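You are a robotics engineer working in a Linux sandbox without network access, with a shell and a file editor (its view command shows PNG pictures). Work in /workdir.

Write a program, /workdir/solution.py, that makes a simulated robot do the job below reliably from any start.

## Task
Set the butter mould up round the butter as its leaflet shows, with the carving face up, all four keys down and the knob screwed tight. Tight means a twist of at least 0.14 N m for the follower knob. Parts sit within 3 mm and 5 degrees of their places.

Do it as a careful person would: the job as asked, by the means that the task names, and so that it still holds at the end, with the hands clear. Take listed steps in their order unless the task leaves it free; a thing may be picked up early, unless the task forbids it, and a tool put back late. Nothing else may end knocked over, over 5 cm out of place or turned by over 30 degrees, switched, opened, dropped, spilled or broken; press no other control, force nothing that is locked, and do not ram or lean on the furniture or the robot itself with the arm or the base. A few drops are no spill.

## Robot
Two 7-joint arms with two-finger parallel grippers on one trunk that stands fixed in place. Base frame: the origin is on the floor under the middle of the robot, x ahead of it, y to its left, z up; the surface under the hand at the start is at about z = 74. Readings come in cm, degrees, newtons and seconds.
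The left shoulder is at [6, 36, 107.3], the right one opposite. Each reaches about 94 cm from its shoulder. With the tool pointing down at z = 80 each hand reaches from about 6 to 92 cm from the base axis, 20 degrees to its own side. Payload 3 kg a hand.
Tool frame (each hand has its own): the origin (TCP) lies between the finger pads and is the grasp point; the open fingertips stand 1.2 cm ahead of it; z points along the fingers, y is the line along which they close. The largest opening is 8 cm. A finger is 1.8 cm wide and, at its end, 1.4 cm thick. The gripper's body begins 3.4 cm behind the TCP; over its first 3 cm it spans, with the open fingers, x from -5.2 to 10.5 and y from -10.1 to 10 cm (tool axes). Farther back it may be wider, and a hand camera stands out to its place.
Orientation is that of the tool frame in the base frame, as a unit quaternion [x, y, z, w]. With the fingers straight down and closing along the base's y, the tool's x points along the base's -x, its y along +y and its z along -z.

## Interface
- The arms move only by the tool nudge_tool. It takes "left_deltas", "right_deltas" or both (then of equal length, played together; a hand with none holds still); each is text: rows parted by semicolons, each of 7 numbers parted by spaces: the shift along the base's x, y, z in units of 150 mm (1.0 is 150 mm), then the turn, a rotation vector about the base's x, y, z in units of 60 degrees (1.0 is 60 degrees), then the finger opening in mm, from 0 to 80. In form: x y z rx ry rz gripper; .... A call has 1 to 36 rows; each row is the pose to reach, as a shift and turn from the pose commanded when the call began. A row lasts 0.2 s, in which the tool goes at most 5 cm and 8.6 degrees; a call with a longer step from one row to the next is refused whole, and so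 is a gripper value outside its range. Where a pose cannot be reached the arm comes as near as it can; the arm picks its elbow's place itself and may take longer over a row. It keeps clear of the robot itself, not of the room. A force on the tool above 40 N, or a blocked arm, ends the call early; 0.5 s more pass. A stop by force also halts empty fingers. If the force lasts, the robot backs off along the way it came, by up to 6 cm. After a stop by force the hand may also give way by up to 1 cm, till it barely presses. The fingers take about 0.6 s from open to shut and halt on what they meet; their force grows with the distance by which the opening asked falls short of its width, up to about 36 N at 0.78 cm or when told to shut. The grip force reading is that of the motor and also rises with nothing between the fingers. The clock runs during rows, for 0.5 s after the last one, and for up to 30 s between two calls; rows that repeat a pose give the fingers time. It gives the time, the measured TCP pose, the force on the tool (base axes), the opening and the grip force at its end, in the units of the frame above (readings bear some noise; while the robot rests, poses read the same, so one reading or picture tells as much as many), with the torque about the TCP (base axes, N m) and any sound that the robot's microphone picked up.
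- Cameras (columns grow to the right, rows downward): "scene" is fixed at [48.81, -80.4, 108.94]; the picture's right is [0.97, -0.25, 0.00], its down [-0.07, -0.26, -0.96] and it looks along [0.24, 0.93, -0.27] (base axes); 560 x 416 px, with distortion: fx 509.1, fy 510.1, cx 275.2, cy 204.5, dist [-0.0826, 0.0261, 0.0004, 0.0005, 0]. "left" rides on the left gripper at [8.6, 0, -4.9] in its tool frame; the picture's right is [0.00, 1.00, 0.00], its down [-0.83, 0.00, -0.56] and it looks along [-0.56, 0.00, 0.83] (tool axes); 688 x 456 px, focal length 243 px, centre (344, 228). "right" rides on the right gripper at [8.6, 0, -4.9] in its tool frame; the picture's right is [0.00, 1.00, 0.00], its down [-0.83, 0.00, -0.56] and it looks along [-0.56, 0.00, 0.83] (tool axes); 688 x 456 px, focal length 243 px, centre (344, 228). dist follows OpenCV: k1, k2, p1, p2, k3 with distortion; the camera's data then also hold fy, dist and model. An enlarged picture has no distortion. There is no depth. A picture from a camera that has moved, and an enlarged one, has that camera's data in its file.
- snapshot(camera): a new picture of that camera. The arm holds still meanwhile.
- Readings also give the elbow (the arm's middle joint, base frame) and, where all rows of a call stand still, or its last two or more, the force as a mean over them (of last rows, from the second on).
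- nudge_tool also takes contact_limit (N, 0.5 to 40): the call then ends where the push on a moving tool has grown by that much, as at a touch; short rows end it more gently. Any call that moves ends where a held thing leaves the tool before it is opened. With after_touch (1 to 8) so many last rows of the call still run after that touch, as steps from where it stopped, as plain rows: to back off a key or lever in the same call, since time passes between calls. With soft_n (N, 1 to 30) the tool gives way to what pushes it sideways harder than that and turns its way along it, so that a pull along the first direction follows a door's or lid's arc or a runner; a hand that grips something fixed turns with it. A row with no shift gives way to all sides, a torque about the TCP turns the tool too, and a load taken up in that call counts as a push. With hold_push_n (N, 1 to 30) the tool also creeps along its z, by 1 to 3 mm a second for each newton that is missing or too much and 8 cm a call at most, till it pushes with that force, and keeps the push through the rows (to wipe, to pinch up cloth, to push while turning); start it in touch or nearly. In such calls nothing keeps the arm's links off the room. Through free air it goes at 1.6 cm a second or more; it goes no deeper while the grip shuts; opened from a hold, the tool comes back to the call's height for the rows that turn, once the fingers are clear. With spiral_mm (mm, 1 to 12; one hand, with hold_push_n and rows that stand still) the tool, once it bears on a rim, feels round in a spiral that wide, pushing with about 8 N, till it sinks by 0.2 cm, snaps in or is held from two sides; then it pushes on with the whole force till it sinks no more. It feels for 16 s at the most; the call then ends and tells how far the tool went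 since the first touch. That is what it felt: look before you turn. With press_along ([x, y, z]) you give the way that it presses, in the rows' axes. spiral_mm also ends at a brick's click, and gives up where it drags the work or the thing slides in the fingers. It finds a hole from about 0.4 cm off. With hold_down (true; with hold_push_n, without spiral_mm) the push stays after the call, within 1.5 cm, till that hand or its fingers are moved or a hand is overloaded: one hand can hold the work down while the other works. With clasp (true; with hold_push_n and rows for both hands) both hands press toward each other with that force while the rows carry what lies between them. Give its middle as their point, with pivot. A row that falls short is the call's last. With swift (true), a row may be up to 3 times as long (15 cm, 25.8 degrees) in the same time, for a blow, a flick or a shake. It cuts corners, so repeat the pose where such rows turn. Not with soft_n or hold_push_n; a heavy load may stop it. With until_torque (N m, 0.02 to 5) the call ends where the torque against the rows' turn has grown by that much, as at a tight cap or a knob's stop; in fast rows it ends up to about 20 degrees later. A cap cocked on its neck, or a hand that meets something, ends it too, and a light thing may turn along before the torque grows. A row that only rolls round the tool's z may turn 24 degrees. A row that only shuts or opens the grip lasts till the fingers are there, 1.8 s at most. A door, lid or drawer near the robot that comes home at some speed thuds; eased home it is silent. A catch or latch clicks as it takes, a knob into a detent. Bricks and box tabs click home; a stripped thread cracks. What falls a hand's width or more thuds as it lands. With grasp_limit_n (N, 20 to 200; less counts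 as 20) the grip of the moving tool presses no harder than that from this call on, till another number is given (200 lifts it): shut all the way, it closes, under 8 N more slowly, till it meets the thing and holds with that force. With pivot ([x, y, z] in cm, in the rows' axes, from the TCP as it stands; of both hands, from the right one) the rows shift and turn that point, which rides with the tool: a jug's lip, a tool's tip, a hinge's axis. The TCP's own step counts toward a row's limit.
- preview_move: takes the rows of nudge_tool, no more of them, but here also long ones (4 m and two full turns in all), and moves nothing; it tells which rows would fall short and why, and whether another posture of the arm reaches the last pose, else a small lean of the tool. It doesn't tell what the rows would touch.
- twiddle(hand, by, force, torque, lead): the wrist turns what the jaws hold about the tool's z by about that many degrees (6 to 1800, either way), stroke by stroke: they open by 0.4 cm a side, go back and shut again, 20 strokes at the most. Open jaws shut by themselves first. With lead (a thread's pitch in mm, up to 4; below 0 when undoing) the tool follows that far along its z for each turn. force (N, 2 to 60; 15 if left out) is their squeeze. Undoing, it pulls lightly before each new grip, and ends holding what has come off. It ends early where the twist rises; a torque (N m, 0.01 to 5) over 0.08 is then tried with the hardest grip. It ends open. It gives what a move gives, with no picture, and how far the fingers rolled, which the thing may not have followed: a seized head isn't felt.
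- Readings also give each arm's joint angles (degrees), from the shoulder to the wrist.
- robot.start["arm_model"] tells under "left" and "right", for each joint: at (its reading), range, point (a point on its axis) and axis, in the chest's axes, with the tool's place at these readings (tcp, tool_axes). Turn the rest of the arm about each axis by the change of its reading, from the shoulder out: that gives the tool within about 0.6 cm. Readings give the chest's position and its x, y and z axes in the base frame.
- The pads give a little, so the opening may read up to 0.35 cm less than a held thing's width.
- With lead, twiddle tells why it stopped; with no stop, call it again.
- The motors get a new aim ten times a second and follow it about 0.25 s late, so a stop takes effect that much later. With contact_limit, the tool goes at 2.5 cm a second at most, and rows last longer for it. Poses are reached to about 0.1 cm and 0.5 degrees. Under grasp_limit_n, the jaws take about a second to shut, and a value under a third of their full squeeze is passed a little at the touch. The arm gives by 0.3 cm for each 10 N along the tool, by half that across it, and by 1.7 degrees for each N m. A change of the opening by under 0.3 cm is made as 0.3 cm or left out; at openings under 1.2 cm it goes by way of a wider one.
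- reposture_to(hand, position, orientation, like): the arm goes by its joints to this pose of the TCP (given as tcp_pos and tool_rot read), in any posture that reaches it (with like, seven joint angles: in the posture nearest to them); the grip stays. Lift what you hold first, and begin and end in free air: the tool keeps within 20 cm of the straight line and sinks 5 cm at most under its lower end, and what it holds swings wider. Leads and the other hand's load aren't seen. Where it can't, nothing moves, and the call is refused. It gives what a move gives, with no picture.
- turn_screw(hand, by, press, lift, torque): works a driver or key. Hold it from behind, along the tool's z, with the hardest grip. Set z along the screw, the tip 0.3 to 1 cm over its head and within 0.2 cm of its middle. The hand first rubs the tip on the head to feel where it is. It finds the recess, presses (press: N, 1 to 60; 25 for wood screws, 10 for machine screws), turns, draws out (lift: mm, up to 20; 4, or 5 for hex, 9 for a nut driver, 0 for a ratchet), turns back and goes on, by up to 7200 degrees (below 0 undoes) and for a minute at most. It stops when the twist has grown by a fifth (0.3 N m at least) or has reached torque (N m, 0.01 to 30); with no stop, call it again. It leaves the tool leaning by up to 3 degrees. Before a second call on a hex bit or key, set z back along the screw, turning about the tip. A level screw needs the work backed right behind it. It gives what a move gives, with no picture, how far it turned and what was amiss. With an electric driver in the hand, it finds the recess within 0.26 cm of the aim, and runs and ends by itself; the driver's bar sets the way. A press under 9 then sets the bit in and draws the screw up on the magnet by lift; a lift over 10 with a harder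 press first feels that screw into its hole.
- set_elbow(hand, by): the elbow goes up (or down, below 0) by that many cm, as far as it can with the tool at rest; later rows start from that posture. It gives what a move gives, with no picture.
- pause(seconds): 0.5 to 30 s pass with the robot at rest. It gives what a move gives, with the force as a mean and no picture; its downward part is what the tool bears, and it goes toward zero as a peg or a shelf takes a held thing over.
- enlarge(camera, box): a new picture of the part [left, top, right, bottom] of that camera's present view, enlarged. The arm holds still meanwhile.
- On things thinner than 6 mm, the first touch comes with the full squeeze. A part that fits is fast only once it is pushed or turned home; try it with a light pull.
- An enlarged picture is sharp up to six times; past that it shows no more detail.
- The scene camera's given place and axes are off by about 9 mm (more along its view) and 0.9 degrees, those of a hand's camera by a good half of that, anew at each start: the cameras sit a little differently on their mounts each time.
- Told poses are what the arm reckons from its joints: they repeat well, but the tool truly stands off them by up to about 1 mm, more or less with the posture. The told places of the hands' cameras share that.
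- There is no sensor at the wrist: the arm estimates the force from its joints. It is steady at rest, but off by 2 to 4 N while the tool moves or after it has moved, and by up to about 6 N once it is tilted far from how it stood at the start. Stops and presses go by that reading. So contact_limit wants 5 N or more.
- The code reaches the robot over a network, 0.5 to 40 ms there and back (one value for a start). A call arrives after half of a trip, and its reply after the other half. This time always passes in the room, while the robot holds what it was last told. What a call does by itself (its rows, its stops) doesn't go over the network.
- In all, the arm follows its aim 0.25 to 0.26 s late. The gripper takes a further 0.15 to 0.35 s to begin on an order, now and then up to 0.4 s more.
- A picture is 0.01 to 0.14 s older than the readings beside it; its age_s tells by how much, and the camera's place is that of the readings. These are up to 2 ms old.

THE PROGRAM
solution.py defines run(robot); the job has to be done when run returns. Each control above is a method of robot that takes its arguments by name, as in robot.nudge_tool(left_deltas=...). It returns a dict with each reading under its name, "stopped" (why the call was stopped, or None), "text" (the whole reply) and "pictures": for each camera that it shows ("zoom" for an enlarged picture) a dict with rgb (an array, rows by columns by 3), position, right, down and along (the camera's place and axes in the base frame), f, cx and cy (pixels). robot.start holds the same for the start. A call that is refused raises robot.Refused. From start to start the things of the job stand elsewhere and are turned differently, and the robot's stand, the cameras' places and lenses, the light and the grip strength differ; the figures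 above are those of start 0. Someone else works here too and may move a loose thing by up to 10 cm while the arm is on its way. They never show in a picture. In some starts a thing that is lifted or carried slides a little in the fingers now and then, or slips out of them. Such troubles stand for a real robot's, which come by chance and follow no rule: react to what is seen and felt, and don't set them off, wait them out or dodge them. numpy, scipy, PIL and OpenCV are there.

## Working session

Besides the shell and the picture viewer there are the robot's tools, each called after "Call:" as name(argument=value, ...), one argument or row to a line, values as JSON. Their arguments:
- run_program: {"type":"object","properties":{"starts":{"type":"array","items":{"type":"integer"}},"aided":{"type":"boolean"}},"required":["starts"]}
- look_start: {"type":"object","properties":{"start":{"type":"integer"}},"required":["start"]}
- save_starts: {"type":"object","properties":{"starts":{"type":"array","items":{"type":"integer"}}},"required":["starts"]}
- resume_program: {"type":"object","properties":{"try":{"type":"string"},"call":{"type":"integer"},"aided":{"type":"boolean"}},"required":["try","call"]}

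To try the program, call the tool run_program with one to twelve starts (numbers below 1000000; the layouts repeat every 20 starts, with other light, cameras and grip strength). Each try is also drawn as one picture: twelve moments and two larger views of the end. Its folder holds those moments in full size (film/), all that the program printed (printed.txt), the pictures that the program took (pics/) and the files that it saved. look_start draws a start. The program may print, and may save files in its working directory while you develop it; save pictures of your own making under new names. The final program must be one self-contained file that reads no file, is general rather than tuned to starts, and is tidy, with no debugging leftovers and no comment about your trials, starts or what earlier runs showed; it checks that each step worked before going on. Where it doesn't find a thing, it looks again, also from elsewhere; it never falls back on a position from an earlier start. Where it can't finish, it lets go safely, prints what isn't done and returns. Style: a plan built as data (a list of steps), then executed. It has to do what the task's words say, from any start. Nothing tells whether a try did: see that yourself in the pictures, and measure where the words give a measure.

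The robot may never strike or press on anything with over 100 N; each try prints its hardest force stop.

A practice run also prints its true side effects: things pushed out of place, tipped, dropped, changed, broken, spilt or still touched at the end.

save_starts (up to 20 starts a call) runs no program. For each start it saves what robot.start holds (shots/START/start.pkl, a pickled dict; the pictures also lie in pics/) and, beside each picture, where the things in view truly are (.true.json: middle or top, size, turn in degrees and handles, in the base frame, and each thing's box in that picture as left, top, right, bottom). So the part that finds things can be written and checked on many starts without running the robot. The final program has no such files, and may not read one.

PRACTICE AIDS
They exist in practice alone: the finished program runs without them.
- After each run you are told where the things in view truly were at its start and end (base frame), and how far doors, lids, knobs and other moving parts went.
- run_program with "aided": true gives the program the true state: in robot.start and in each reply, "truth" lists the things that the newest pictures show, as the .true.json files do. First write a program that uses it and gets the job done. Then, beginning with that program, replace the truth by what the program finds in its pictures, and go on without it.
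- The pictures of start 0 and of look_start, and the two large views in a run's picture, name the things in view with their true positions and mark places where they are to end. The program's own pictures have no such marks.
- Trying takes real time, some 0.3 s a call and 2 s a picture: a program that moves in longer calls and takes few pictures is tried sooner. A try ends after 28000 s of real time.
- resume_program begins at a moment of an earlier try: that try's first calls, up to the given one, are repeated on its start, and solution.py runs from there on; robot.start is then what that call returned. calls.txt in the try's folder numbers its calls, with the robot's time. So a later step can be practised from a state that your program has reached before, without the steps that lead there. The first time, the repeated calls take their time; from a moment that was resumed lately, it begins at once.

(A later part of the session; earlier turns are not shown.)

```bash
cd /workdir && cat src/a_geom.py src/b_parts.py
```

```text
"""Sets up the butter mould: ends, print plate, butter, sides, keys, follower, knob.

Lengths are in cm and angles in degrees unless a name says otherwise. A pose is a 4x4 matrix.
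"""
import collections
import contextlib
import itertools
import time

import cv2
import numpy as np
from scipy.ndimage import maximum_filter
from scipy.spatial import ConvexHull
from scipy.spatial.transform import Rotation

X, Y, Z = np.eye(3)
TABLE = 74.0


# ---------------------------------------------------------------- poses

def rot(axis, degrees):
    return Rotation.from_rotvec(np.radians(degrees) * np.asarray(axis, float)).as_matrix()


def rotvec(R):
    """Rotation vector in degrees."""
    return Rotation.from_matrix(R).as_rotvec(degrees=True)


def pose(p=(0, 0, 0), R=np.eye(3)):
    T = np.eye(4)
    T[:3, :3], T[:3, 3] = R, p
    return T


def flat(x, y, z, yaw=0.0):
    return pose((x, y, z), rot(Z, yaw))


def inv(T):
    return pose(-T[:3, :3].T @ T[:3, 3], T[:3, :3].T)


def apply(T, points):
    return np.asarray(points, float) @ T[:3, :3].T + T[:3, 3]


def shifted(T, by):
    return pose(T[:3, 3] + by, T[:3, :3])


def moved(T, step):
    """T shifted by step[:3] and turned about its own origin by step[3:], in base axes."""
    return pose(T[:3, 3] + step[:3], rot(step[3:], 1.0) @ T[:3, :3])


def step_between(A, B):
    return np.r_[B[:3, 3] - A[:3, 3], rotvec(B[:3, :3] @ A[:3, :3].T)]


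def turned_like(T, other):
    """T, or T turned half round its own z, whichever is nearer to the other pose."""
    return min((T, T @ flat(0, 0, 0, 180)), key=lambda P: size(step_between(P, other)[3:]))


def yaw_of(T):
    return np.degrees(np.arctan2(T[1, 0], T[0, 0]))


def tilt_of(T):
    return np.degrees(np.arccos(np.clip(T[2, 2], -1, 1)))


def unit(v):
    v = np.asarray(v, float)
    return v / np.maximum(np.linalg.norm(v, axis=-1, keepdims=True), 1e-12)


def size(v):
    return float(np.linalg.norm(v))


# ---------------------------------------------------------------- shapes

class Solid:
    """A convex piece, given by points on its hull."""

    def __init__(self, points):
        self.hull = ConvexHull(np.asarray(points, float))
        self.corners = self.hull.points[self.hull.vertices]
        _, first = np.unique(self.hull.equations.round(4) + 0.0, axis=0, return_index=True)
        self.planes = self.hull.equations[first]
        self.centre = (self.corners.min(0) + self.corners.max(0)) / 2
        self.radius = np.linalg.norm(self.corners - self.centre, axis=1).max()

    def distance(self, points):
        """Signed distance; a little too small off edges and corners."""
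        return (points @ self.planes[:, :3].T + self.planes[:, 3]).max(-1)

    def edges(self):
        hull = self.hull
        for i, others in enumerate(hull.neighbors):
            for k, j in enumerate(others):
                n1, n2 = hull.equations[i, :3], hull.equations[j, :3]
                if i < j and n1 @ n2 < 0.9999:
                    a, b = hull.points[np.delete(hull.simplices[i], k)]
                    yield a, b, n1, n2

    def hides(self, eye, points, margin):
        """Which of the points lie behind this piece, grown by the margin, as seen from the eye."""
        rays = points - eye
        reach = np.linalg.norm(rays, axis=1)
        rays = rays / reach[:, None]
        off = self.centre - eye
        near = np.flatnonzero(off @ off - (rays @ off) ** 2 < (self.radius + 2 * margin) ** 2)
        slope = rays[near] @ self.planes[:, :3].T
        slope[np.abs(slope) < 1e-9] = 1e-9
        t = (margin - self.planes[:, :3] @ eye - self.planes[:, 3]) / slope
        enter = np.where(slope < 0, t, 0).max(1)
        leave = np.minimum(np.where(slope > 0, t, 1e9).min(1), reach[near])
        hidden = np.zeros(len(points), bool)
        hidden[near] = leave - enter > 0.06
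        return hidden


def span(v):
    return (-v, v) if np.isscalar(v) else v


def corners(x, y, z):
    """Corners of a box; a single number stands for the span from minus to plus it."""
    return np.array(list(itertools.product(span(x), span(y), span(z))), float)


def box(x, y, z):
    return Solid(corners(x, y, z))


def rounded_box(x, y, z, radius):
    inner = corners(*[(span(v)[0] + radius, span(v)[1] - radius) for v in (x, y, z)])
    ball = unit([d for d in itertools.product((0, 0.58, 1), repeat=3) if max(d) == 1])
    return Solid([c + radius * np.sign(c - inner.mean(0)) * d for c in inner for d in ball])


def circle(radius, z, n=24):
    a = np.arange(n) * 2 * np.pi / n
    return np.c_[radius * np.cos(a), radius * np.sin(a), np.full(n, z)]


def lathe(*profile):
    return Solid(np.vstack([circle(r, z) for r, z in profile]))


class Shape:
    """Convex pieces, and points along the edges that a picture of them can show."""

    def __init__(self, solids, spacing, marks=()):
        self.solids = solids
        self.corners = np.vstack([s.corners for s in solids])
        self.centre, self.half = (self.corners.min(0) + self.corners.max(0)) / 2, np.ptp(self.corners, axis=0) / 2
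        self.radius = np.linalg.norm(self.corners - self.centre, axis=1).max()
        self.inner = np.vstack([(s.corners + s.centre) / 2 for s in solids])
        rows = []
        edges = [e for s in solids for e in s.edges()]
        for a, b, n1, n2 in edges:
            rows += [np.r_[p, unit(b - a), n1, n2, w] for p, w in self._along(a, b, spacing)]
        rows = np.array(rows)
        rows = rows[self._on_crease(rows[:, :3], rows[:, 3:6]) | (np.sum(rows[:, 6:9] * rows[:, 9:12], 1) > 0.82)]
        for loop, normal in marks:
            for a, b in zip(loop, np.roll(loop, -1, 0)):
                rows = np.vstack([rows] + [np.r_[p, unit(b - a), normal, -normal, w] for p, w in self._along(a, b, spacing)])
        rows = rows[np.sort(np.unique(rows[:, :3].round(3) + 0.0, axis=0, return_index=True)[1])]
        self.points, self.tangents, self.n1, self.n2 = rows[:, :12].reshape(-1, 4, 3).transpose(1, 0, 2)
        self.weights = rows[:, 12]
        self.smooth = np.sum(self.n1 * self.n2, 1) > 0.82

    @staticmethod
    def _along(a, b, spacing):
        n = max(1, round(size(b - a) / spacing))
        return [(a + (b - a) * (k + 0.5) / n, min(1.0, size(b - a) / n / spacing)) for k in range(n)]

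    def _on_crease(self, points, tangents):
        """False where two pieces join flush, so that no edge shows."""
        u = unit(np.cross(tangents, [0.31, 0.53, 0.79]))
        v = np.cross(tangents, u)
        ring = circle(0.01, 0, 48)
        probes = points[:, None] + ring[:, :1] * u[:, None] + ring[:, 1:2] * v[:, None]
        share = (self.distance(probes) < 1e-6).mean(1)
        return (np.abs(share - 0.5) > 0.05) & (share < 0.95)

    def distance(self, points):
        return np.min([s.distance(points) for s in self.solids], axis=0)

    def hides(self, eye, points, margin=0.0):
        return np.any([s.hides(eye, points, margin) for s in self.solids], axis=0)

    def outline(self, eye):
        """Indices of the edge points that the eye sees, were nothing else in the way."""
        rays = self.points - eye
        rim = np.sum(rays * self.n1, 1) * np.sum(rays * self.n2, 1) < 0
        index = np.flatnonzero(rim | ~self.smooth)
        return index[~self.hides(eye, self.points[index])]


def clearance(these, those, enough=3.0):
    """The gap between two lists of (shape, pose), up to enough; below zero where they overlap."""
    gap = enough
    for b, B in those:
        into_b = inv(B)
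        for a, A in these:
            T = into_b @ A
            if (np.abs(apply(T, a.centre) - b.centre) - np.abs(T[:3, :3]) @ a.half - b.half).max() < gap:
                for second, points in ((b, apply(T, a.points)), (a, apply(inv(T), b.points))):
                    points = points[np.all(np.abs(points - second.centre) < second.half + gap, axis=1)]
                    gap = min(gap, second.distance(points).min()) if len(points) else gap
    return gap


def lowest(these):
    return min(apply(T, shape.corners)[:, 2].min() for shape, T in these)


def resting(shape, R, spot):
    """The pose of a shape so turned that has its middle over the spot and its lowest point level with it."""
    return pose(spot - np.r_[(R @ shape.centre)[:2], (shape.corners @ R[2]).min()], R)


# ---------------------------------------------------------------- the parts
# Each has its origin in the middle of its foot and its x along the mould's length.

def sole_shape():
    solids = [box(12, 9.2, (0, 1.8)), box(6.98, 3.01, (1.8, 2.5))]
    for s in (-1, 1):
        solids += [box(12, (3.01 * s, 9.2 * s), (1.8, 2.8)), box((8.82 * s, 12 * s), 3.01, (1.8, 2.8))]
    return Shape(solids, 0.6)


def end_shape():
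    solids = [Solid(np.vstack([corners(0.9, 3.0, (0.2, 7.4)), corners(0.7, 2.8, (0, 0.2))]))]
    z = (4.4, 6.2)
    for s in (-1, 1):
        solids += [box(0.9, (3.0 * s, 4.47 * s), z), box((0.42 * s, 0.9 * s), (4.47, 5.31), z),
                   box((0.42 * s, 0.9 * s), (-4.47, -5.31), z),
                   Solid(np.vstack([corners(0.9, (5.31 * s, 6.2 * s), z), corners(0.6, (6.2 * s, 6.6 * s), (4.7, 5.9))]))]
    return Shape(solids, 0.35)


def side_shape():
    z = (3.3, 5.3)
    solids = [box(10.8, 0.7, (0, z[0])), box(10.8, 0.7, (z[1], 6.4)), box(6.9, 0.7, z)]
    solids += [box((8.9 * s, 10.8 * s), 0.7, z) for s in (-1, 1)]
    return Shape(solids, 0.5)


def key_shape():
    shaft = Solid(np.vstack([corners(0.4, 0.4, (0.25, 2.8)), corners(0.2, 0.2, (0, 0.25))]))
    return Shape([shaft, rounded_box(1.1, 0.4, (2.8, 5.6), 0.12)], 0.25)


def plate_shape():
    def leaf(stalk, tip, width):
        a, b = np.r_[stalk, 1.15], np.r_[tip, 1.15]
        aside = width * unit(np.cross(Z, b - a))
        sides = ((0, 0), (0.3, 0.9), (0.62, 0.95), (1, 0), (0.62, -0.95), (0.3, -0.9))
        return np.array([a + (b - a) * u + aside * v for u, v in sides]), Z

    marks = [leaf(0.35 * d, 2.1 * d, 0.4) for d in circle(1, 0, 8)[:, :2]]
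    marks += [leaf((s * x, 0), (s * (x + 1.05), t * 1.03), 0.31)
              for x in (2.45, 3.33, 4.2, 5.08) for s in (-1, 1) for t in (-1, 1)]
    return Shape([box(6.89, 2.9, (0, 1.11))], 0.5, marks)


def butter_shape(width=5.4):
    return Shape([rounded_box(6.5, width / 2, (0, 4.2), 0.4)], 0.5)


def follower_shape():
    stud = lathe((0.3, 2.4), (0.3, 3.2), (0.2, 3.3))
    ridge_foot = corners(5.0, 1.1, (1.06, 1.06))[[0, 2, 6, 4]]
    return Shape([box(6.85, 2.9, (0, 1.05)), rounded_box(5.0, 1.1, (0.8, 2.4), 0.15), stud], 0.5, [(ridge_foot, Z)])


def knob_shape():
    foot = lathe((1.1, 0), (1.2, 0.1), (1.2, 1.0), (1.02, 1.6))
    head = lathe((1.02, 1.6), (1.72, 2.3), (1.8, 2.5), (1.78, 3.7), (1.6, 4.05), (1.25, 4.25), (0.5, 4.4))
    return Shape([foot, head], 0.3, [(circle(0.48, 0, 12), -Z)])


def leaflet_shape():
    return Shape([Solid(np.vstack([corners(21, (0, 0.3), (0, 0.05)), corners(21, (13.4, 13.7), (26.45, 26.5))]))], 1.0)


UPRIGHT = (np.eye(3), 180)
ANY_WAY_UP = [(rot(Y, pitch) @ rot(X, roll), 360) for pitch in range(-66, 67, 22) for roll in range(0, 181, 30)] + [(rot(Y, 90), 360)]


class Kind:
    """What a sort of thing is like: its shape, the hue that sets a patch of it off, and how it may rest.

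    A rest is an orientation, and the range of headings (from that one on) over which it looks different.
    """

    def __init__(self, shape, hue, contrast, patch=None, rests=(UPRIGHT,)):
        self.shape, self.hue, self.contrast, self.rests = shape, hue, contrast, rests
        self.patch = shape.corners if patch is None else patch


KINDS = {
    "sole": Kind(sole_shape(), "red", 0.08),
    "rack": Kind(Shape([box(12.5, 14.5, (0, 1.8))], 0.8), "blue", 0.3),
    "board": Kind(Shape([box(9, 14.5, (0, 1.2))], 0.8), "blue", 0.3),
    "leaflet": Kind(leaflet_shape(), "white", 0.25, corners(21, (0, 2), (0, 4)), [(rot(Z, -130), 80)]),
    "end": Kind(end_shape(), "red", 0.15, corners(0.9, 3, (0, 7.4)), [UPRIGHT, (rot(Y, 90), 360)]),
    "side": Kind(side_shape(), "red", 0.15, rests=[UPRIGHT, (rot(X, 90), 360)]),
    "key": Kind(key_shape(), "dark", 0.6, corners(1.1, 0.4, (2.8, 5.6)), [UPRIGHT, (rot(X, 90), 360), (rot(Y, 82), 360)]),
    "plate": Kind(plate_shape(), "dark", 0.25, corners(6, 1, 1.15 + np.array([0, 0.01]))),
    "butter": Kind(butter_shape(), "yellow", 0.2),
    "follower": Kind(follower_shape(), "red", 0.12, corners(5, 1.1, (1.05, 2.4))),
    "knob": Kind(knob_shape(), "red", 0.15, rests=[(np.eye(3), 1), (rot(X, 85), 360), (rot(X, 180), 1)]),
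}

FITTINGS = ("sole", "rack", "board", "leaflet")

# Where the parts stand in their rack, and where they belong on the sole.
RACK_SLOTS = {"end": [flat(x, -5.5, 0.8) for x in (-3, -9)],
              "side": [flat(0, y, 0.8) for y in (6.5, 12)],
              "key": [flat(x, y, 0.4) for y in (-5, 0) for x in (9.5, 3.5)]}
PLACES = {"end": [flat(x, 0, 1.8) for x in (-7.9, 7.9)],
          "plate": [flat(0, 0, 2.5)],
          "butter": [flat(0, 0, 3.7)],
          "side": [flat(0, y, 2.8) for y in (-3.72, 3.72)],
          "key": [flat(x, y, 5.2) for x in (-7.9, 7.9) for y in (-4.89, 4.89)],
          "follower": [flat(0, 0, 7.9)],
          "knob": [flat(0, 0, 10.5)]}

# How far a part may shift and turn in its seat, along and about its own axes.
PLAY = {"end": ((0.03, 0.03, 0.01), (0.1, 1.5, 0.3)),
        "plate": ((0.07, 0.07, 0.01), (0.05, 0.05, 0.7)),
        "butter": ((0.12, 0.12, 0.02), (0.05, 0.05, 1.0)),
        "side": ((0.12, 0.06, 0.01), (1.0, 0.05, 0.3)),
        "key": ((0.1, 0.1, 0.02), (4.0, 4.0, 2.0)),
        "follower": ((0.1, 0.1, 0.04), (0.2, 0.2, 1.0)),
        "knob": ((0.12, 0.12, 0.05), (0.5, 0.5, 0.01))}


class Thing:
    def __init__(self, kind, T):
        self.kind, self.shape, self.T = kind, KINDS[kind].shape, T
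        self.riders, self.seat = [], None

    def carry(self, part, seat):
        """Makes a rider of the part: one that sits in this thing, near the seat (a pose in this thing's frame)."""
        part.seat = seat
        if part not in self.riders:
            self.riders.append(part)

    def move_to(self, T):
        for rider in self.riders:
            rider.T = T @ inv(self.T) @ rider.T
        self.T = T

    def copy_at(self, T):
        copy = Thing(self.kind, self.T)
        for rider in self.riders:
            copy.carry(Thing(rider.kind, rider.T), rider.seat)
        copy.move_to(T)
        return copy

    def shape_with_riders(self):
        return Shape([Solid(apply(inv(self.T) @ t.T, s.corners)) for t in [self] + self.riders for s in t.shape.solids], 0.8)

    @property
    def p(self):
        return self.T[:3, 3]

    @property
    def centre(self):
        return apply(self.T, self.shape.centre)


def bodies(things):
    return [(t.shape, t.T) for t in things]


# ---------------------------------------------------------------- the gripper, in its tool frame

FINGER = Shape([Solid(np.vstack([corners(0.9, (0, 1.5), (-0.7, 0.9)), corners(0.6, (0, 1.5), (0.9, 1.2))])),
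                Solid(np.vstack([corners(0.9, (0.9, 1.5), (-0.8, -0.7)), corners(1.1, (1.6, 2.7), (-3.0, -2.5))])),
                box(1.1, (0.2, 2.7), (-3.5, -2.9))], 0.5)
PALM = Shape([box(2.4, 10.2, (-12, -3.4)), box((-5.2, -2.4), 1.8, (-8.8, -4.8)), lathe((5, -26), (5, -10.5))], 0.8)
CAMERA = Shape([Solid([(x, y, z) for y in (-1.5, 1.5) for x, z in ((9.6, -4.2), (11.5, -7.2), (7.2, -5.8), (3, -11))])], 0.8)


def fingers(tool, gap):
    return [(FINGER, tool @ pose((0, s * gap / 2, 0), rot(Z, 90 - 90 * s))) for s in (1, -1)]


def gripper(tool, gap):
    return fingers(tool, gap) + [(PALM, tool), (CAMERA, tool)]
```

```bash
cd /workdir && cat src/c_vision.py
```

```text
# ---------------------------------------------------------------- seeing

COARSE, FINE = (0.8, 0.5, 0.25, 0.1, 0.05), (0.3, 0.15, 0.08, 0.05)
GAMMA = 2.2


class Mount:
    """How a hand's camera truly sits, as a correction to its told pose (in the camera's axes)."""

    def __init__(self):
        self.error, self.known = np.zeros(6), False


class View:
    """One picture of a hand's camera; the blockers are the robot's own parts that may be in it."""

    def __init__(self, picture, mount, blockers):
        axes = Rotation.from_matrix(np.array([picture[k] for k in ("right", "down", "along")]).T).as_matrix()
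        self.told = pose(picture["position"], axes)
        self.f, self.middle = picture["f"], np.array([picture["cx"], picture["cy"]]) - 0.5
        self.rgb = np.asarray(picture["rgb"])[..., :3]
        self.smooth = cv2.GaussianBlur(self.rgb.astype(np.float32), (0, 0), 0.8)
        self.mount, self.blockers = mount, blockers
        self.error = np.zeros(6)

    @property
    def T(self):
        return self.told @ moved(np.eye(4), self.mount.error + self.error)

    @property
    def eye(self):
        return self.T[:3, 3]

    def project(self, points):
        q = apply(inv(self.T), points)
        return q[..., :2] / np.maximum(q[..., 2:], 0.1) * self.f + self.middle

    def shows(self, points, others=(), margin=4):
        """Which points are in the picture and behind neither the fingers nor the other things."""
        pixels = self.project(points)
        seen = np.all((pixels > margin) & (pixels < np.array(self.rgb.shape[1::-1]) - 1 - margin), axis=1)
        for blockers, grown in ((bodies(others), 0.0), (self.blockers, 0.15)):
            for shape, T in blockers:
                seen[seen] = ~shape.hides(apply(inv(T), self.eye), apply(inv(T), points[seen]), grown)
        return seen

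    def edge_points(self, thing, others=()):
        index = thing.shape.outline(apply(inv(thing.T), self.eye))
        return index[self.shows(apply(thing.T, thing.shape.points[index]), [t for t in others if t is not thing])]

    def mean_hue(self, name, points):
        """Not a number where too few of the points show."""
        u, v = self.project(points[self.shows(points)]).round().astype(int).T
        return hue_of(self.smooth[v, u], name).mean() if len(u) > 3 else np.nan

    def across(self, points, tangents):
        """Pixels of edge points, and the unit normals of their edges in the picture."""
        pixels = self.project(points)
        along = unit(self.project(points + 0.01 * tangents) - pixels)
        return pixels, along[..., ::-1] * [-1, 1]

    def edge_strength(self, pixels, normals, reach):
        """Offsets along the normals, how much of an edge lies at each (0 to 1), and how steeply the light changes there."""
        offsets = np.arange(-reach - 1, reach + 1.01, 0.5)
        line = pixels[:, None] + offsets[:, None] * normals[:, None]
        colours = 0
        for aside in (-2.0, 0.0, 2.0):
            at = (line + aside * (normals[:, ::-1] * [1, -1])[:, None]).astype(np.float32)
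            colours = colours + cv2.remap(self.smooth, at[..., 0], at[..., 1], cv2.INTER_LINEAR,
                                          borderMode=cv2.BORDER_REPLICATE) / 3
        level = cv2.blur(colours, (13, 1))[:, 1:-1] + 12
        strength = np.linalg.norm(contrast((colours[:, 2:] - colours[:, :-2]) / level), axis=-1)
        return offsets[1:-1], strength, strength * level.mean(-1) * (colours[:, 1:-1].mean(-1) + 1) ** (GAMMA - 1)


def contrast(change):
    """Relative changes of red, green and blue as one of brightness and two of hue, which count more."""
    return change @ np.array([[0.4, 2.0, 0.0], [0.4, -2.0, -1.0], [0.2, 0.0, 1.0]], np.float32)


def match_edges(view, thing, index, tolerance):
    """For each edge point the likeliest edge of the picture: its pixel, normal and weight."""
    points = apply(thing.T, thing.shape.points[index])
    pixels, normals = view.across(points, thing.shape.tangents[index] @ thing.T[:3, :3].T)
    scale = view.f / np.linalg.norm(points - view.eye, axis=1)
    sigma = np.maximum(tolerance * scale, 1.2)
    offsets, strength, steepness = view.edge_strength(pixels, normals, min(40, np.ceil(2.5 * sigma.max())))
    before, here, after = strength[:, :-2], strength[:, 1:-1], strength[:, 2:]
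    merit = (here >= before) * (here > after) * here ** 2 / (here ** 2 + 0.05 ** 2) * here ** 0.25
    merit = merit * np.exp(-0.5 * (offsets[1:-1] / sigma[:, None]) ** 2)
    k = (np.arange(len(index)), merit.argmax(1))
    a, b, c = [np.log(steepness[k[0], k[1] + i] + 1e-9) for i in range(3)]
    offset = offsets[1:-1][k[1]] + np.clip(0.25 * (a - c) / np.minimum(a - 2 * b + c, -1e-9), -1, 1)
    weight = here[k] ** 2 / (here[k] ** 2 + 0.04 ** 2) * (merit[k] > 0.01)
    return pixels + offset[:, None] * normals, normals, weight * thing.shape.weights[index], sigma


class Prior:
    """What is known of a thing's pose before a fit: its spread along and about the given axes."""

    def __init__(self, T, shift, turn, axes=np.eye(3)):
        self.T = T
        frame = np.kron(np.eye(2), axes)
        self.information = frame @ np.diag(np.r_[np.broadcast_to(shift, 3), np.broadcast_to(turn, 3)] ** -2.0) @ frame.T


def on_table(thing, spread, slack=1.0):
    """The prior of a thing that lies flat on the table; the slack allows for a camera that is not calibrated."""
    return Prior(flat(*thing.p[:2], TABLE, yaw_of(thing.T)), (spread, spread, 0.08 * slack), (0.15 * slack, 0.15 * slack, 8 * spread))


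def seated(rider, carrier):
    seat = carrier.T @ rider.seat
    return Prior(seat, *PLAY[rider.kind], seat[:3, :3])


def fit(views, priors, others=(), tolerances=FINE, calibrate=False):
    """Moves the things (the keys of priors, with their riders) until their edges lie on those of the pictures.

    With several views each may shift by the arm's error; with calibrate the cameras' mounts are fitted too.
    Once those are known, the riders may move within their play.
    Returns for each thing and rider how many of its visible edge points were found, and their number.
    """
    carriers = {t: carrier for carrier in priors for t in [carrier] + carrier.riders}
    scene = list(carriers) + [t for t in others if t not in carriers]
    spreads = {v: np.repeat([0.04, 0.06], 3) for v in views if len(views) > 1}
    spreads.update({v.mount: np.repeat([0.5, 0.6], 3) for v in views if calibrate})
    for stage, tolerance in enumerate(tolerances):
        playing = [t for t in carriers if t not in priors and views[0].mount.known and tolerance <= 0.5]
        if stage % 2 == 0:
            visible = {(v, t): v.edge_points(t, scene) for v in views for t in carriers}
        for _ in range(2):
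            matches = [(v, t, i) + match_edges(v, t, i, tolerance) for (v, t), i in visible.items() if len(i)]
            for _ in range(3):
                support = fit_step(matches, carriers, {t: seated(t, carriers[t]) for t in playing} | priors, spreads)
    return support


def fit_step(matches, carriers, priors, spreads):
    slot = {x: slice(6 * i, 6 * i + 6) for i, x in enumerate(list(priors) + list(spreads))}
    H, g = np.zeros((6 * len(slot),) * 2), np.zeros(6 * len(slot))
    support = {t: np.zeros(2) for t in carriers}
    for view, thing, index, pixels, normals, weight, sigma in matches:
        T = view.T
        points = apply(thing.T, thing.shape.points[index])
        q = apply(inv(T), points)
        miss = np.sum((pixels - view.project(points)) * normals, 1)
        pull = np.c_[normals, -np.sum(normals * q[:, :2], 1) / q[:, 2]] * view.f / q[:, 2:]
        push = pull @ T[:3, :3].T
        J = np.zeros((len(index), len(g)))
        for x in (thing, carriers[thing]):
            if x in slot:
                J[:, slot[x]] = np.c_[push, np.radians(np.cross(points - x.p, push))]
        for x in (view, view.mount):
            if x in slot:
                J[:, slot[x]] = -np.c_[pull, np.radians(np.cross(q, pull))]
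        w = weight / (1 + (miss / (0.6 * sigma)) ** 2) ** 2 / np.maximum(sigma, 1.5) ** 2
        H += J.T @ (J * w[:, None])
        g += J.T @ (w * miss)
        support[thing] += np.sum(weight * (np.abs(miss) < 0.9 * sigma)), thing.shape.weights[index].sum()
    for thing, prior in priors.items():
        H[slot[thing], slot[thing]] += prior.information
        g[slot[thing]] += prior.information @ step_between(thing.T, prior.T)
    for x, spread in spreads.items():
        H[slot[x], slot[x]] += np.diag(spread ** -2.0)
        g[slot[x]] -= x.error / spread ** 2
    step = np.linalg.solve(H, g)
    for thing in priors:
        thing.move_to(moved(thing.T, step[slot[thing]]))
    for x in spreads:
        x.error = x.error + step[slot[x]]
    return support


def share_found(*supports):
    """The share of the visible edges that were found; too few of them count against it.

    Of several things the worst are left out, up to a third of the edges, since they may be off their places.
    """
    supports = np.array(sorted(supports, key=lambda support: support[0] / max(support[1], 1e-6)))
    hits, count = supports[np.cumsum(supports[:, 1]) >= supports[:, 1].sum() / 3].sum(0)
    return hits / max(count, 20.0)


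def hue_of(rgb, name):
    r, g, b = np.moveaxis(np.log(rgb + 4), -1, 0)
    return {"red": r - g - 0.6 * (g - b), "yellow": g - b - 1.6 * np.maximum(r - g, 0), "dark": -g,
            "blue": np.clip(b - r, -0.3, 0.2), "white": np.minimum(r, b)}[name]


def onto_level(points, eye, z):
    """Where the rays from the eye through the points meet the level z."""
    return eye + (points - eye) * ((z - eye[2]) / np.minimum(points[..., 2:] - eye[2], -0.1))


def patch_probes(kind, T, eye):
    """Points that the eye sees within the thing's coloured patch, and points just around it."""
    patch = apply(T, KINDS[kind].patch)
    ring = onto_level(patch, eye, patch[:, 2].mean())
    ring = ring[ConvexHull(ring[:, :2], qhull_options="QJ").vertices]
    ring = np.vstack([ring, ring[:1]])
    run = np.r_[0, np.cumsum(np.linalg.norm(np.diff(ring, axis=0), axis=1))]
    ring = np.array([np.interp(np.linspace(0, run[-1], 16, endpoint=False), run, c) for c in ring.T]).T
    outward = unit(np.cross(np.roll(ring, -1, 0) - np.roll(ring, 1, 0), Z))
    return ring + (ring.mean(0) - ring) * np.tile([0.3, 0.6], 8)[:, None], ring + 0.8 * outward


def hue_merit(picture, kind, T):
    """From -1 to 1: how well the hue of a thing that lies so stands out from what is around it.

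    A side and the back of the plate are coloured like the table; they only must not be blue.
    """
    inside, around = patch_probes(kind, T, picture.eye)
    if kind == "side" or kind == "plate" and tilt_of(T) > 60:
        return np.clip(-picture.mean_hue("blue", inside) / 0.3, -1, 0.85)
    hue = KINDS[kind].hue
    return np.clip((picture.mean_hue(hue, inside) - picture.mean_hue(hue, around)) / KINDS[kind].contrast, -1, 1)


class Overhead:
    """A view redrawn as a map of a part of the table, in which a shape can be slid about."""

    CELL, STRIDE, MARGIN, DIRECTIONS = 0.2, 0.4, 16.0, 12

    def __init__(self, view, middle, reach, known):
        self.view, self.eye, self.middle = view, view.eye, np.r_[middle[:2], TABLE]
        self.shifts = [np.arange(-r, r + 0.01, self.STRIDE) for r in reach]
        self.half = np.add(reach, self.MARGIN)
        xs, ys = [np.arange(-half, half, self.CELL) for half in self.half]
        grid = self.middle + xs[:, None, None] * X + ys[None, :, None] * Y
        pixels = view.project(grid).astype(np.float32)
        detail = max(0.8, 0.4 * self.CELL * view.f / size(self.middle - self.eye))
        picture = cv2.GaussianBlur(view.rgb.astype(np.float32), (0, 0), detail)
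        self.rgb = cv2.remap(picture, pixels[..., 0], pixels[..., 1], cv2.INTER_LINEAR, borderMode=cv2.BORDER_REPLICATE)
        coarse = grid[::3, ::3]
        seen = view.shows(coarse.reshape(-1, 3)).reshape(coarse.shape[:2])
        self.seen = seen.repeat(3, 0).repeat(3, 1)[:len(xs), :len(ys)]
        level = cv2.blur(self.rgb, (5, 5)) + 12
        dx, dy = [contrast(np.gradient(self.rgb, axis=k) / level) for k in (0, 1)]
        angles = np.arange(self.DIRECTIONS) * np.pi / self.DIRECTIONS
        change = np.array([np.linalg.norm(dx * float(np.cos(a)) + dy * float(np.sin(a)), axis=-1) for a in angles])
        change = np.maximum(change - 1.5 * np.roll(change, self.DIRECTIONS // 2, 0), 0)
        edges = np.array([cv2.blur(cv2.dilate(c / (c + 0.05), np.ones((3, 3))), (3, 3)) for c in change])
        self.edges = np.where(self.seen & ~self.explained(known), edges, 0.2).astype(np.float32)
        self.hues = {}

    def cells(self, points, k, shifts):
        """The map's rows (k = 0) or columns in which the points show, for each of their shifts along that axis."""
        scale = (TABLE - self.eye[2]) / np.minimum(points[:, 2:] - self.eye[2], -0.1)
        at = self.eye[k] + (points[:, k:k + 1] + shifts - self.eye[k]) * scale - self.middle[k] + self.half[k]
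        return np.clip(at / self.CELL + 0.5, 0, self.seen.shape[k] - 1).astype(int)

    def directions(self, points, tangents):
        along = onto_level(points + 0.01 * tangents, self.eye, 0) - onto_level(points, self.eye, 0)
        return np.round(np.arctan2(along[:, 0], -along[:, 1]) * self.DIRECTIONS / np.pi).astype(int) % self.DIRECTIONS

    def explained(self, known):
        """For each direction, the cells that hold an edge of a known thing."""
        taken = np.zeros((self.DIRECTIONS,) + self.seen.shape, bool)
        for thing in known:
            index = self.view.edge_points(thing, known)
            points = apply(thing.T, thing.shape.points[index])
            direction = self.directions(points, thing.shape.tangents[index] @ thing.T[:3, :3].T)
            taken[direction, self.cells(points, 0, 0)[:, 0], self.cells(points, 1, 0)[:, 0]] = True
        return maximum_filter(taken, (3, 5, 5), mode=("wrap", "nearest", "nearest"))

    def gather(self, maps, which, points):
        """The mean of the maps at the points, for every shift of the points."""
        rows, columns = [self.cells(points, k, self.shifts[k]) for k in (0, 1)]
        return sum(maps[w][a][:, b] for w, a, b in zip(which, rows, columns)) / len(points)

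    def mean_hue(self, name, points):
        if name not in self.hues:
            hue = hue_of(self.rgb, name)
            self.hues[name] = np.where(self.seen, hue, np.median(hue))
        return self.gather(self.hues, [name] * len(points), points)

    def candidates(self, model, any_way_up):
        """Yields a score and a pose for the best places of a thing like the model, as if it lay on the table."""
        shape, rests, heights = KINDS[model.kind].shape, KINDS[model.kind].rests, (0,)
        if model.riders:
            shape, rests = model.shape_with_riders(), [(rot(Z, yaw_of(model.T) - 45), 90)]
        elif any_way_up:
            rests, heights = [rest for rest in ANY_WAY_UP if abs(rest[0][2, 0]) * shape.half[0] < 5.0], (1, 7)
        for (rest, headings), height in itertools.product(rests, heights):
            poses, best, which = [], -np.inf, 0
            for yaw in np.arange(0, headings, np.clip(45 / shape.radius, 3, 15)):
                R = rot(Z, yaw) @ rest
                T = resting(shape, R, self.middle + height * Z)
                index = shape.outline(apply(inv(T), self.eye))
                low = apply(T, shape.points[index])[:, 2] < TABLE + height + 10
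                share = np.cumsum(shape.weights[index] * np.where(low, 1, 0.01))
                index = index[np.searchsorted(share, np.linspace(0, share[-1], 70, endpoint=False))]
                points = apply(T, shape.points[index])
                score = self.gather(self.edges, self.directions(points, shape.tangents[index] @ R.T), points)
                score += 0.25 * hue_merit(self, model.kind, T)
                best, which = np.maximum(score, best), np.where(score > best, len(poses), which)
                poses.append(T)
            for i, j in np.argwhere(best == maximum_filter(best, 5)):
                T = shifted(poses[which[i, j]], (self.shifts[0][i], self.shifts[1][j], 0))
                centre = apply(T, shape.centre)
                yield best[i, j] - 0.02 * any_way_up * centre[2], shifted(T, onto_level(centre, self.eye, centre[2] - height) - centre)


def raised_onto(thing, eye, others):
    """The pose of a thing on the table, moved toward the eye until it lies on whatever stands there."""
    shifts = np.arange(10, -0.1, -0.2)[:, None] * (eye - thing.centre) / (eye[2] - thing.centre[2])
    feet = np.r_[thing.centre[:2], TABLE - 0.01] + shifts
    inside = np.any([feet[:, 2] < TABLE] + [t.shape.distance(apply(inv(t.T), feet)) < 0 for t in others], axis=0)
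    return shifted(thing.T, shifts[inside.argmax()])


def settle(views, thing, others, close=False):
    """Fits a roughly placed thing; returns how sure it is that it lies there (about 0 to 1).

    In close views its edges tell enough, so that a hue that hardly stands out does not count against it.
    """
    slack = 1.0 if views[0].mount.known else 8.0
    prior = on_table(thing, 1.5, slack) if thing.kind in FITTINGS else Prior(thing.T, (1.5, 1.5, 0.8), (8, 8, 15))
    share = share_found(*fit(views, {thing: prior}, others, COARSE).values())
    merits = [merit for merit in (hue_merit(v, thing.kind, thing.T) for v in views) if np.isfinite(merit)]
    hue = 1.0 if thing.riders else np.mean(merits or 0.0)
    hue = max(hue, share) if close and hue > 0 else hue
    others, inner = [t for t in others if t is not thing], apply(thing.T, thing.shape.inner)
    clash = np.any([inner[:, 2] < TABLE] + [t.shape.distance(apply(inv(t.T), inner)) < 0 for t in others], axis=0)
    afloat = clearance(bodies([thing]), bodies(others), lowest(bodies([thing])) - TABLE)
    return 0.75 * share + 0.25 * hue - 0.5 * max(0.0, clash.mean() - 0.3) - 0.1 * max(0.0, afloat - 1.0)


def refine(views, thing, others):
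    """Like settle, but where the fit stays poor it begins again from a little aside, or rolled about its length."""
    toward_eye, length = unit(views[0].eye - thing.centre), np.eye(3)[np.argmax(thing.shape.half)]
    changes = [(0 * X, 0)] + [(s * 0.8 * d, 0) for d in (X, Y, toward_eye, 2 * toward_eye) for s in (-1, 1)]
    changes += [(0 * X, roll) for roll in (90, 30, -30, 60, -60) if thing.kind not in FITTINGS]
    sureness, best = -np.inf, thing.T
    for _ in range(2):
        start = best
        for aside, roll in changes:
            if sureness < 0.82:
                thing.move_to(shifted(start, aside) @ pose(thing.shape.centre, rot(length, roll)) @ pose(-thing.shape.centre))
                sureness, best = max((sureness, best), (settle(views, thing, others, True), thing.T), key=lambda result: result[0])
    thing.move_to(best)
    return sureness


def search(view, model, middle, reach, others, any_way_up):
    """The likeliest things like the model within reach (along x and y) of the middle, each with how sure it is."""
    found = Overhead(view, middle, reach, others).candidates(model, any_way_up)
    results, twins = [], [t for t in others if t.kind == model.kind]
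    for _, T in sorted(found, key=lambda candidate: -candidate[0])[:4 if model.riders else 30 if any_way_up else 8]:
        thing = model.copy_at(T)
        if model.kind not in FITTINGS:
            thing.T = raised_onto(thing, view.eye, others)
        sureness = settle([view], thing, others)
        if all(size(thing.centre - t.centre) > 1 for t in twins):
            results.append((sureness, thing))
    return sorted(results, key=lambda result: -result[0])
```

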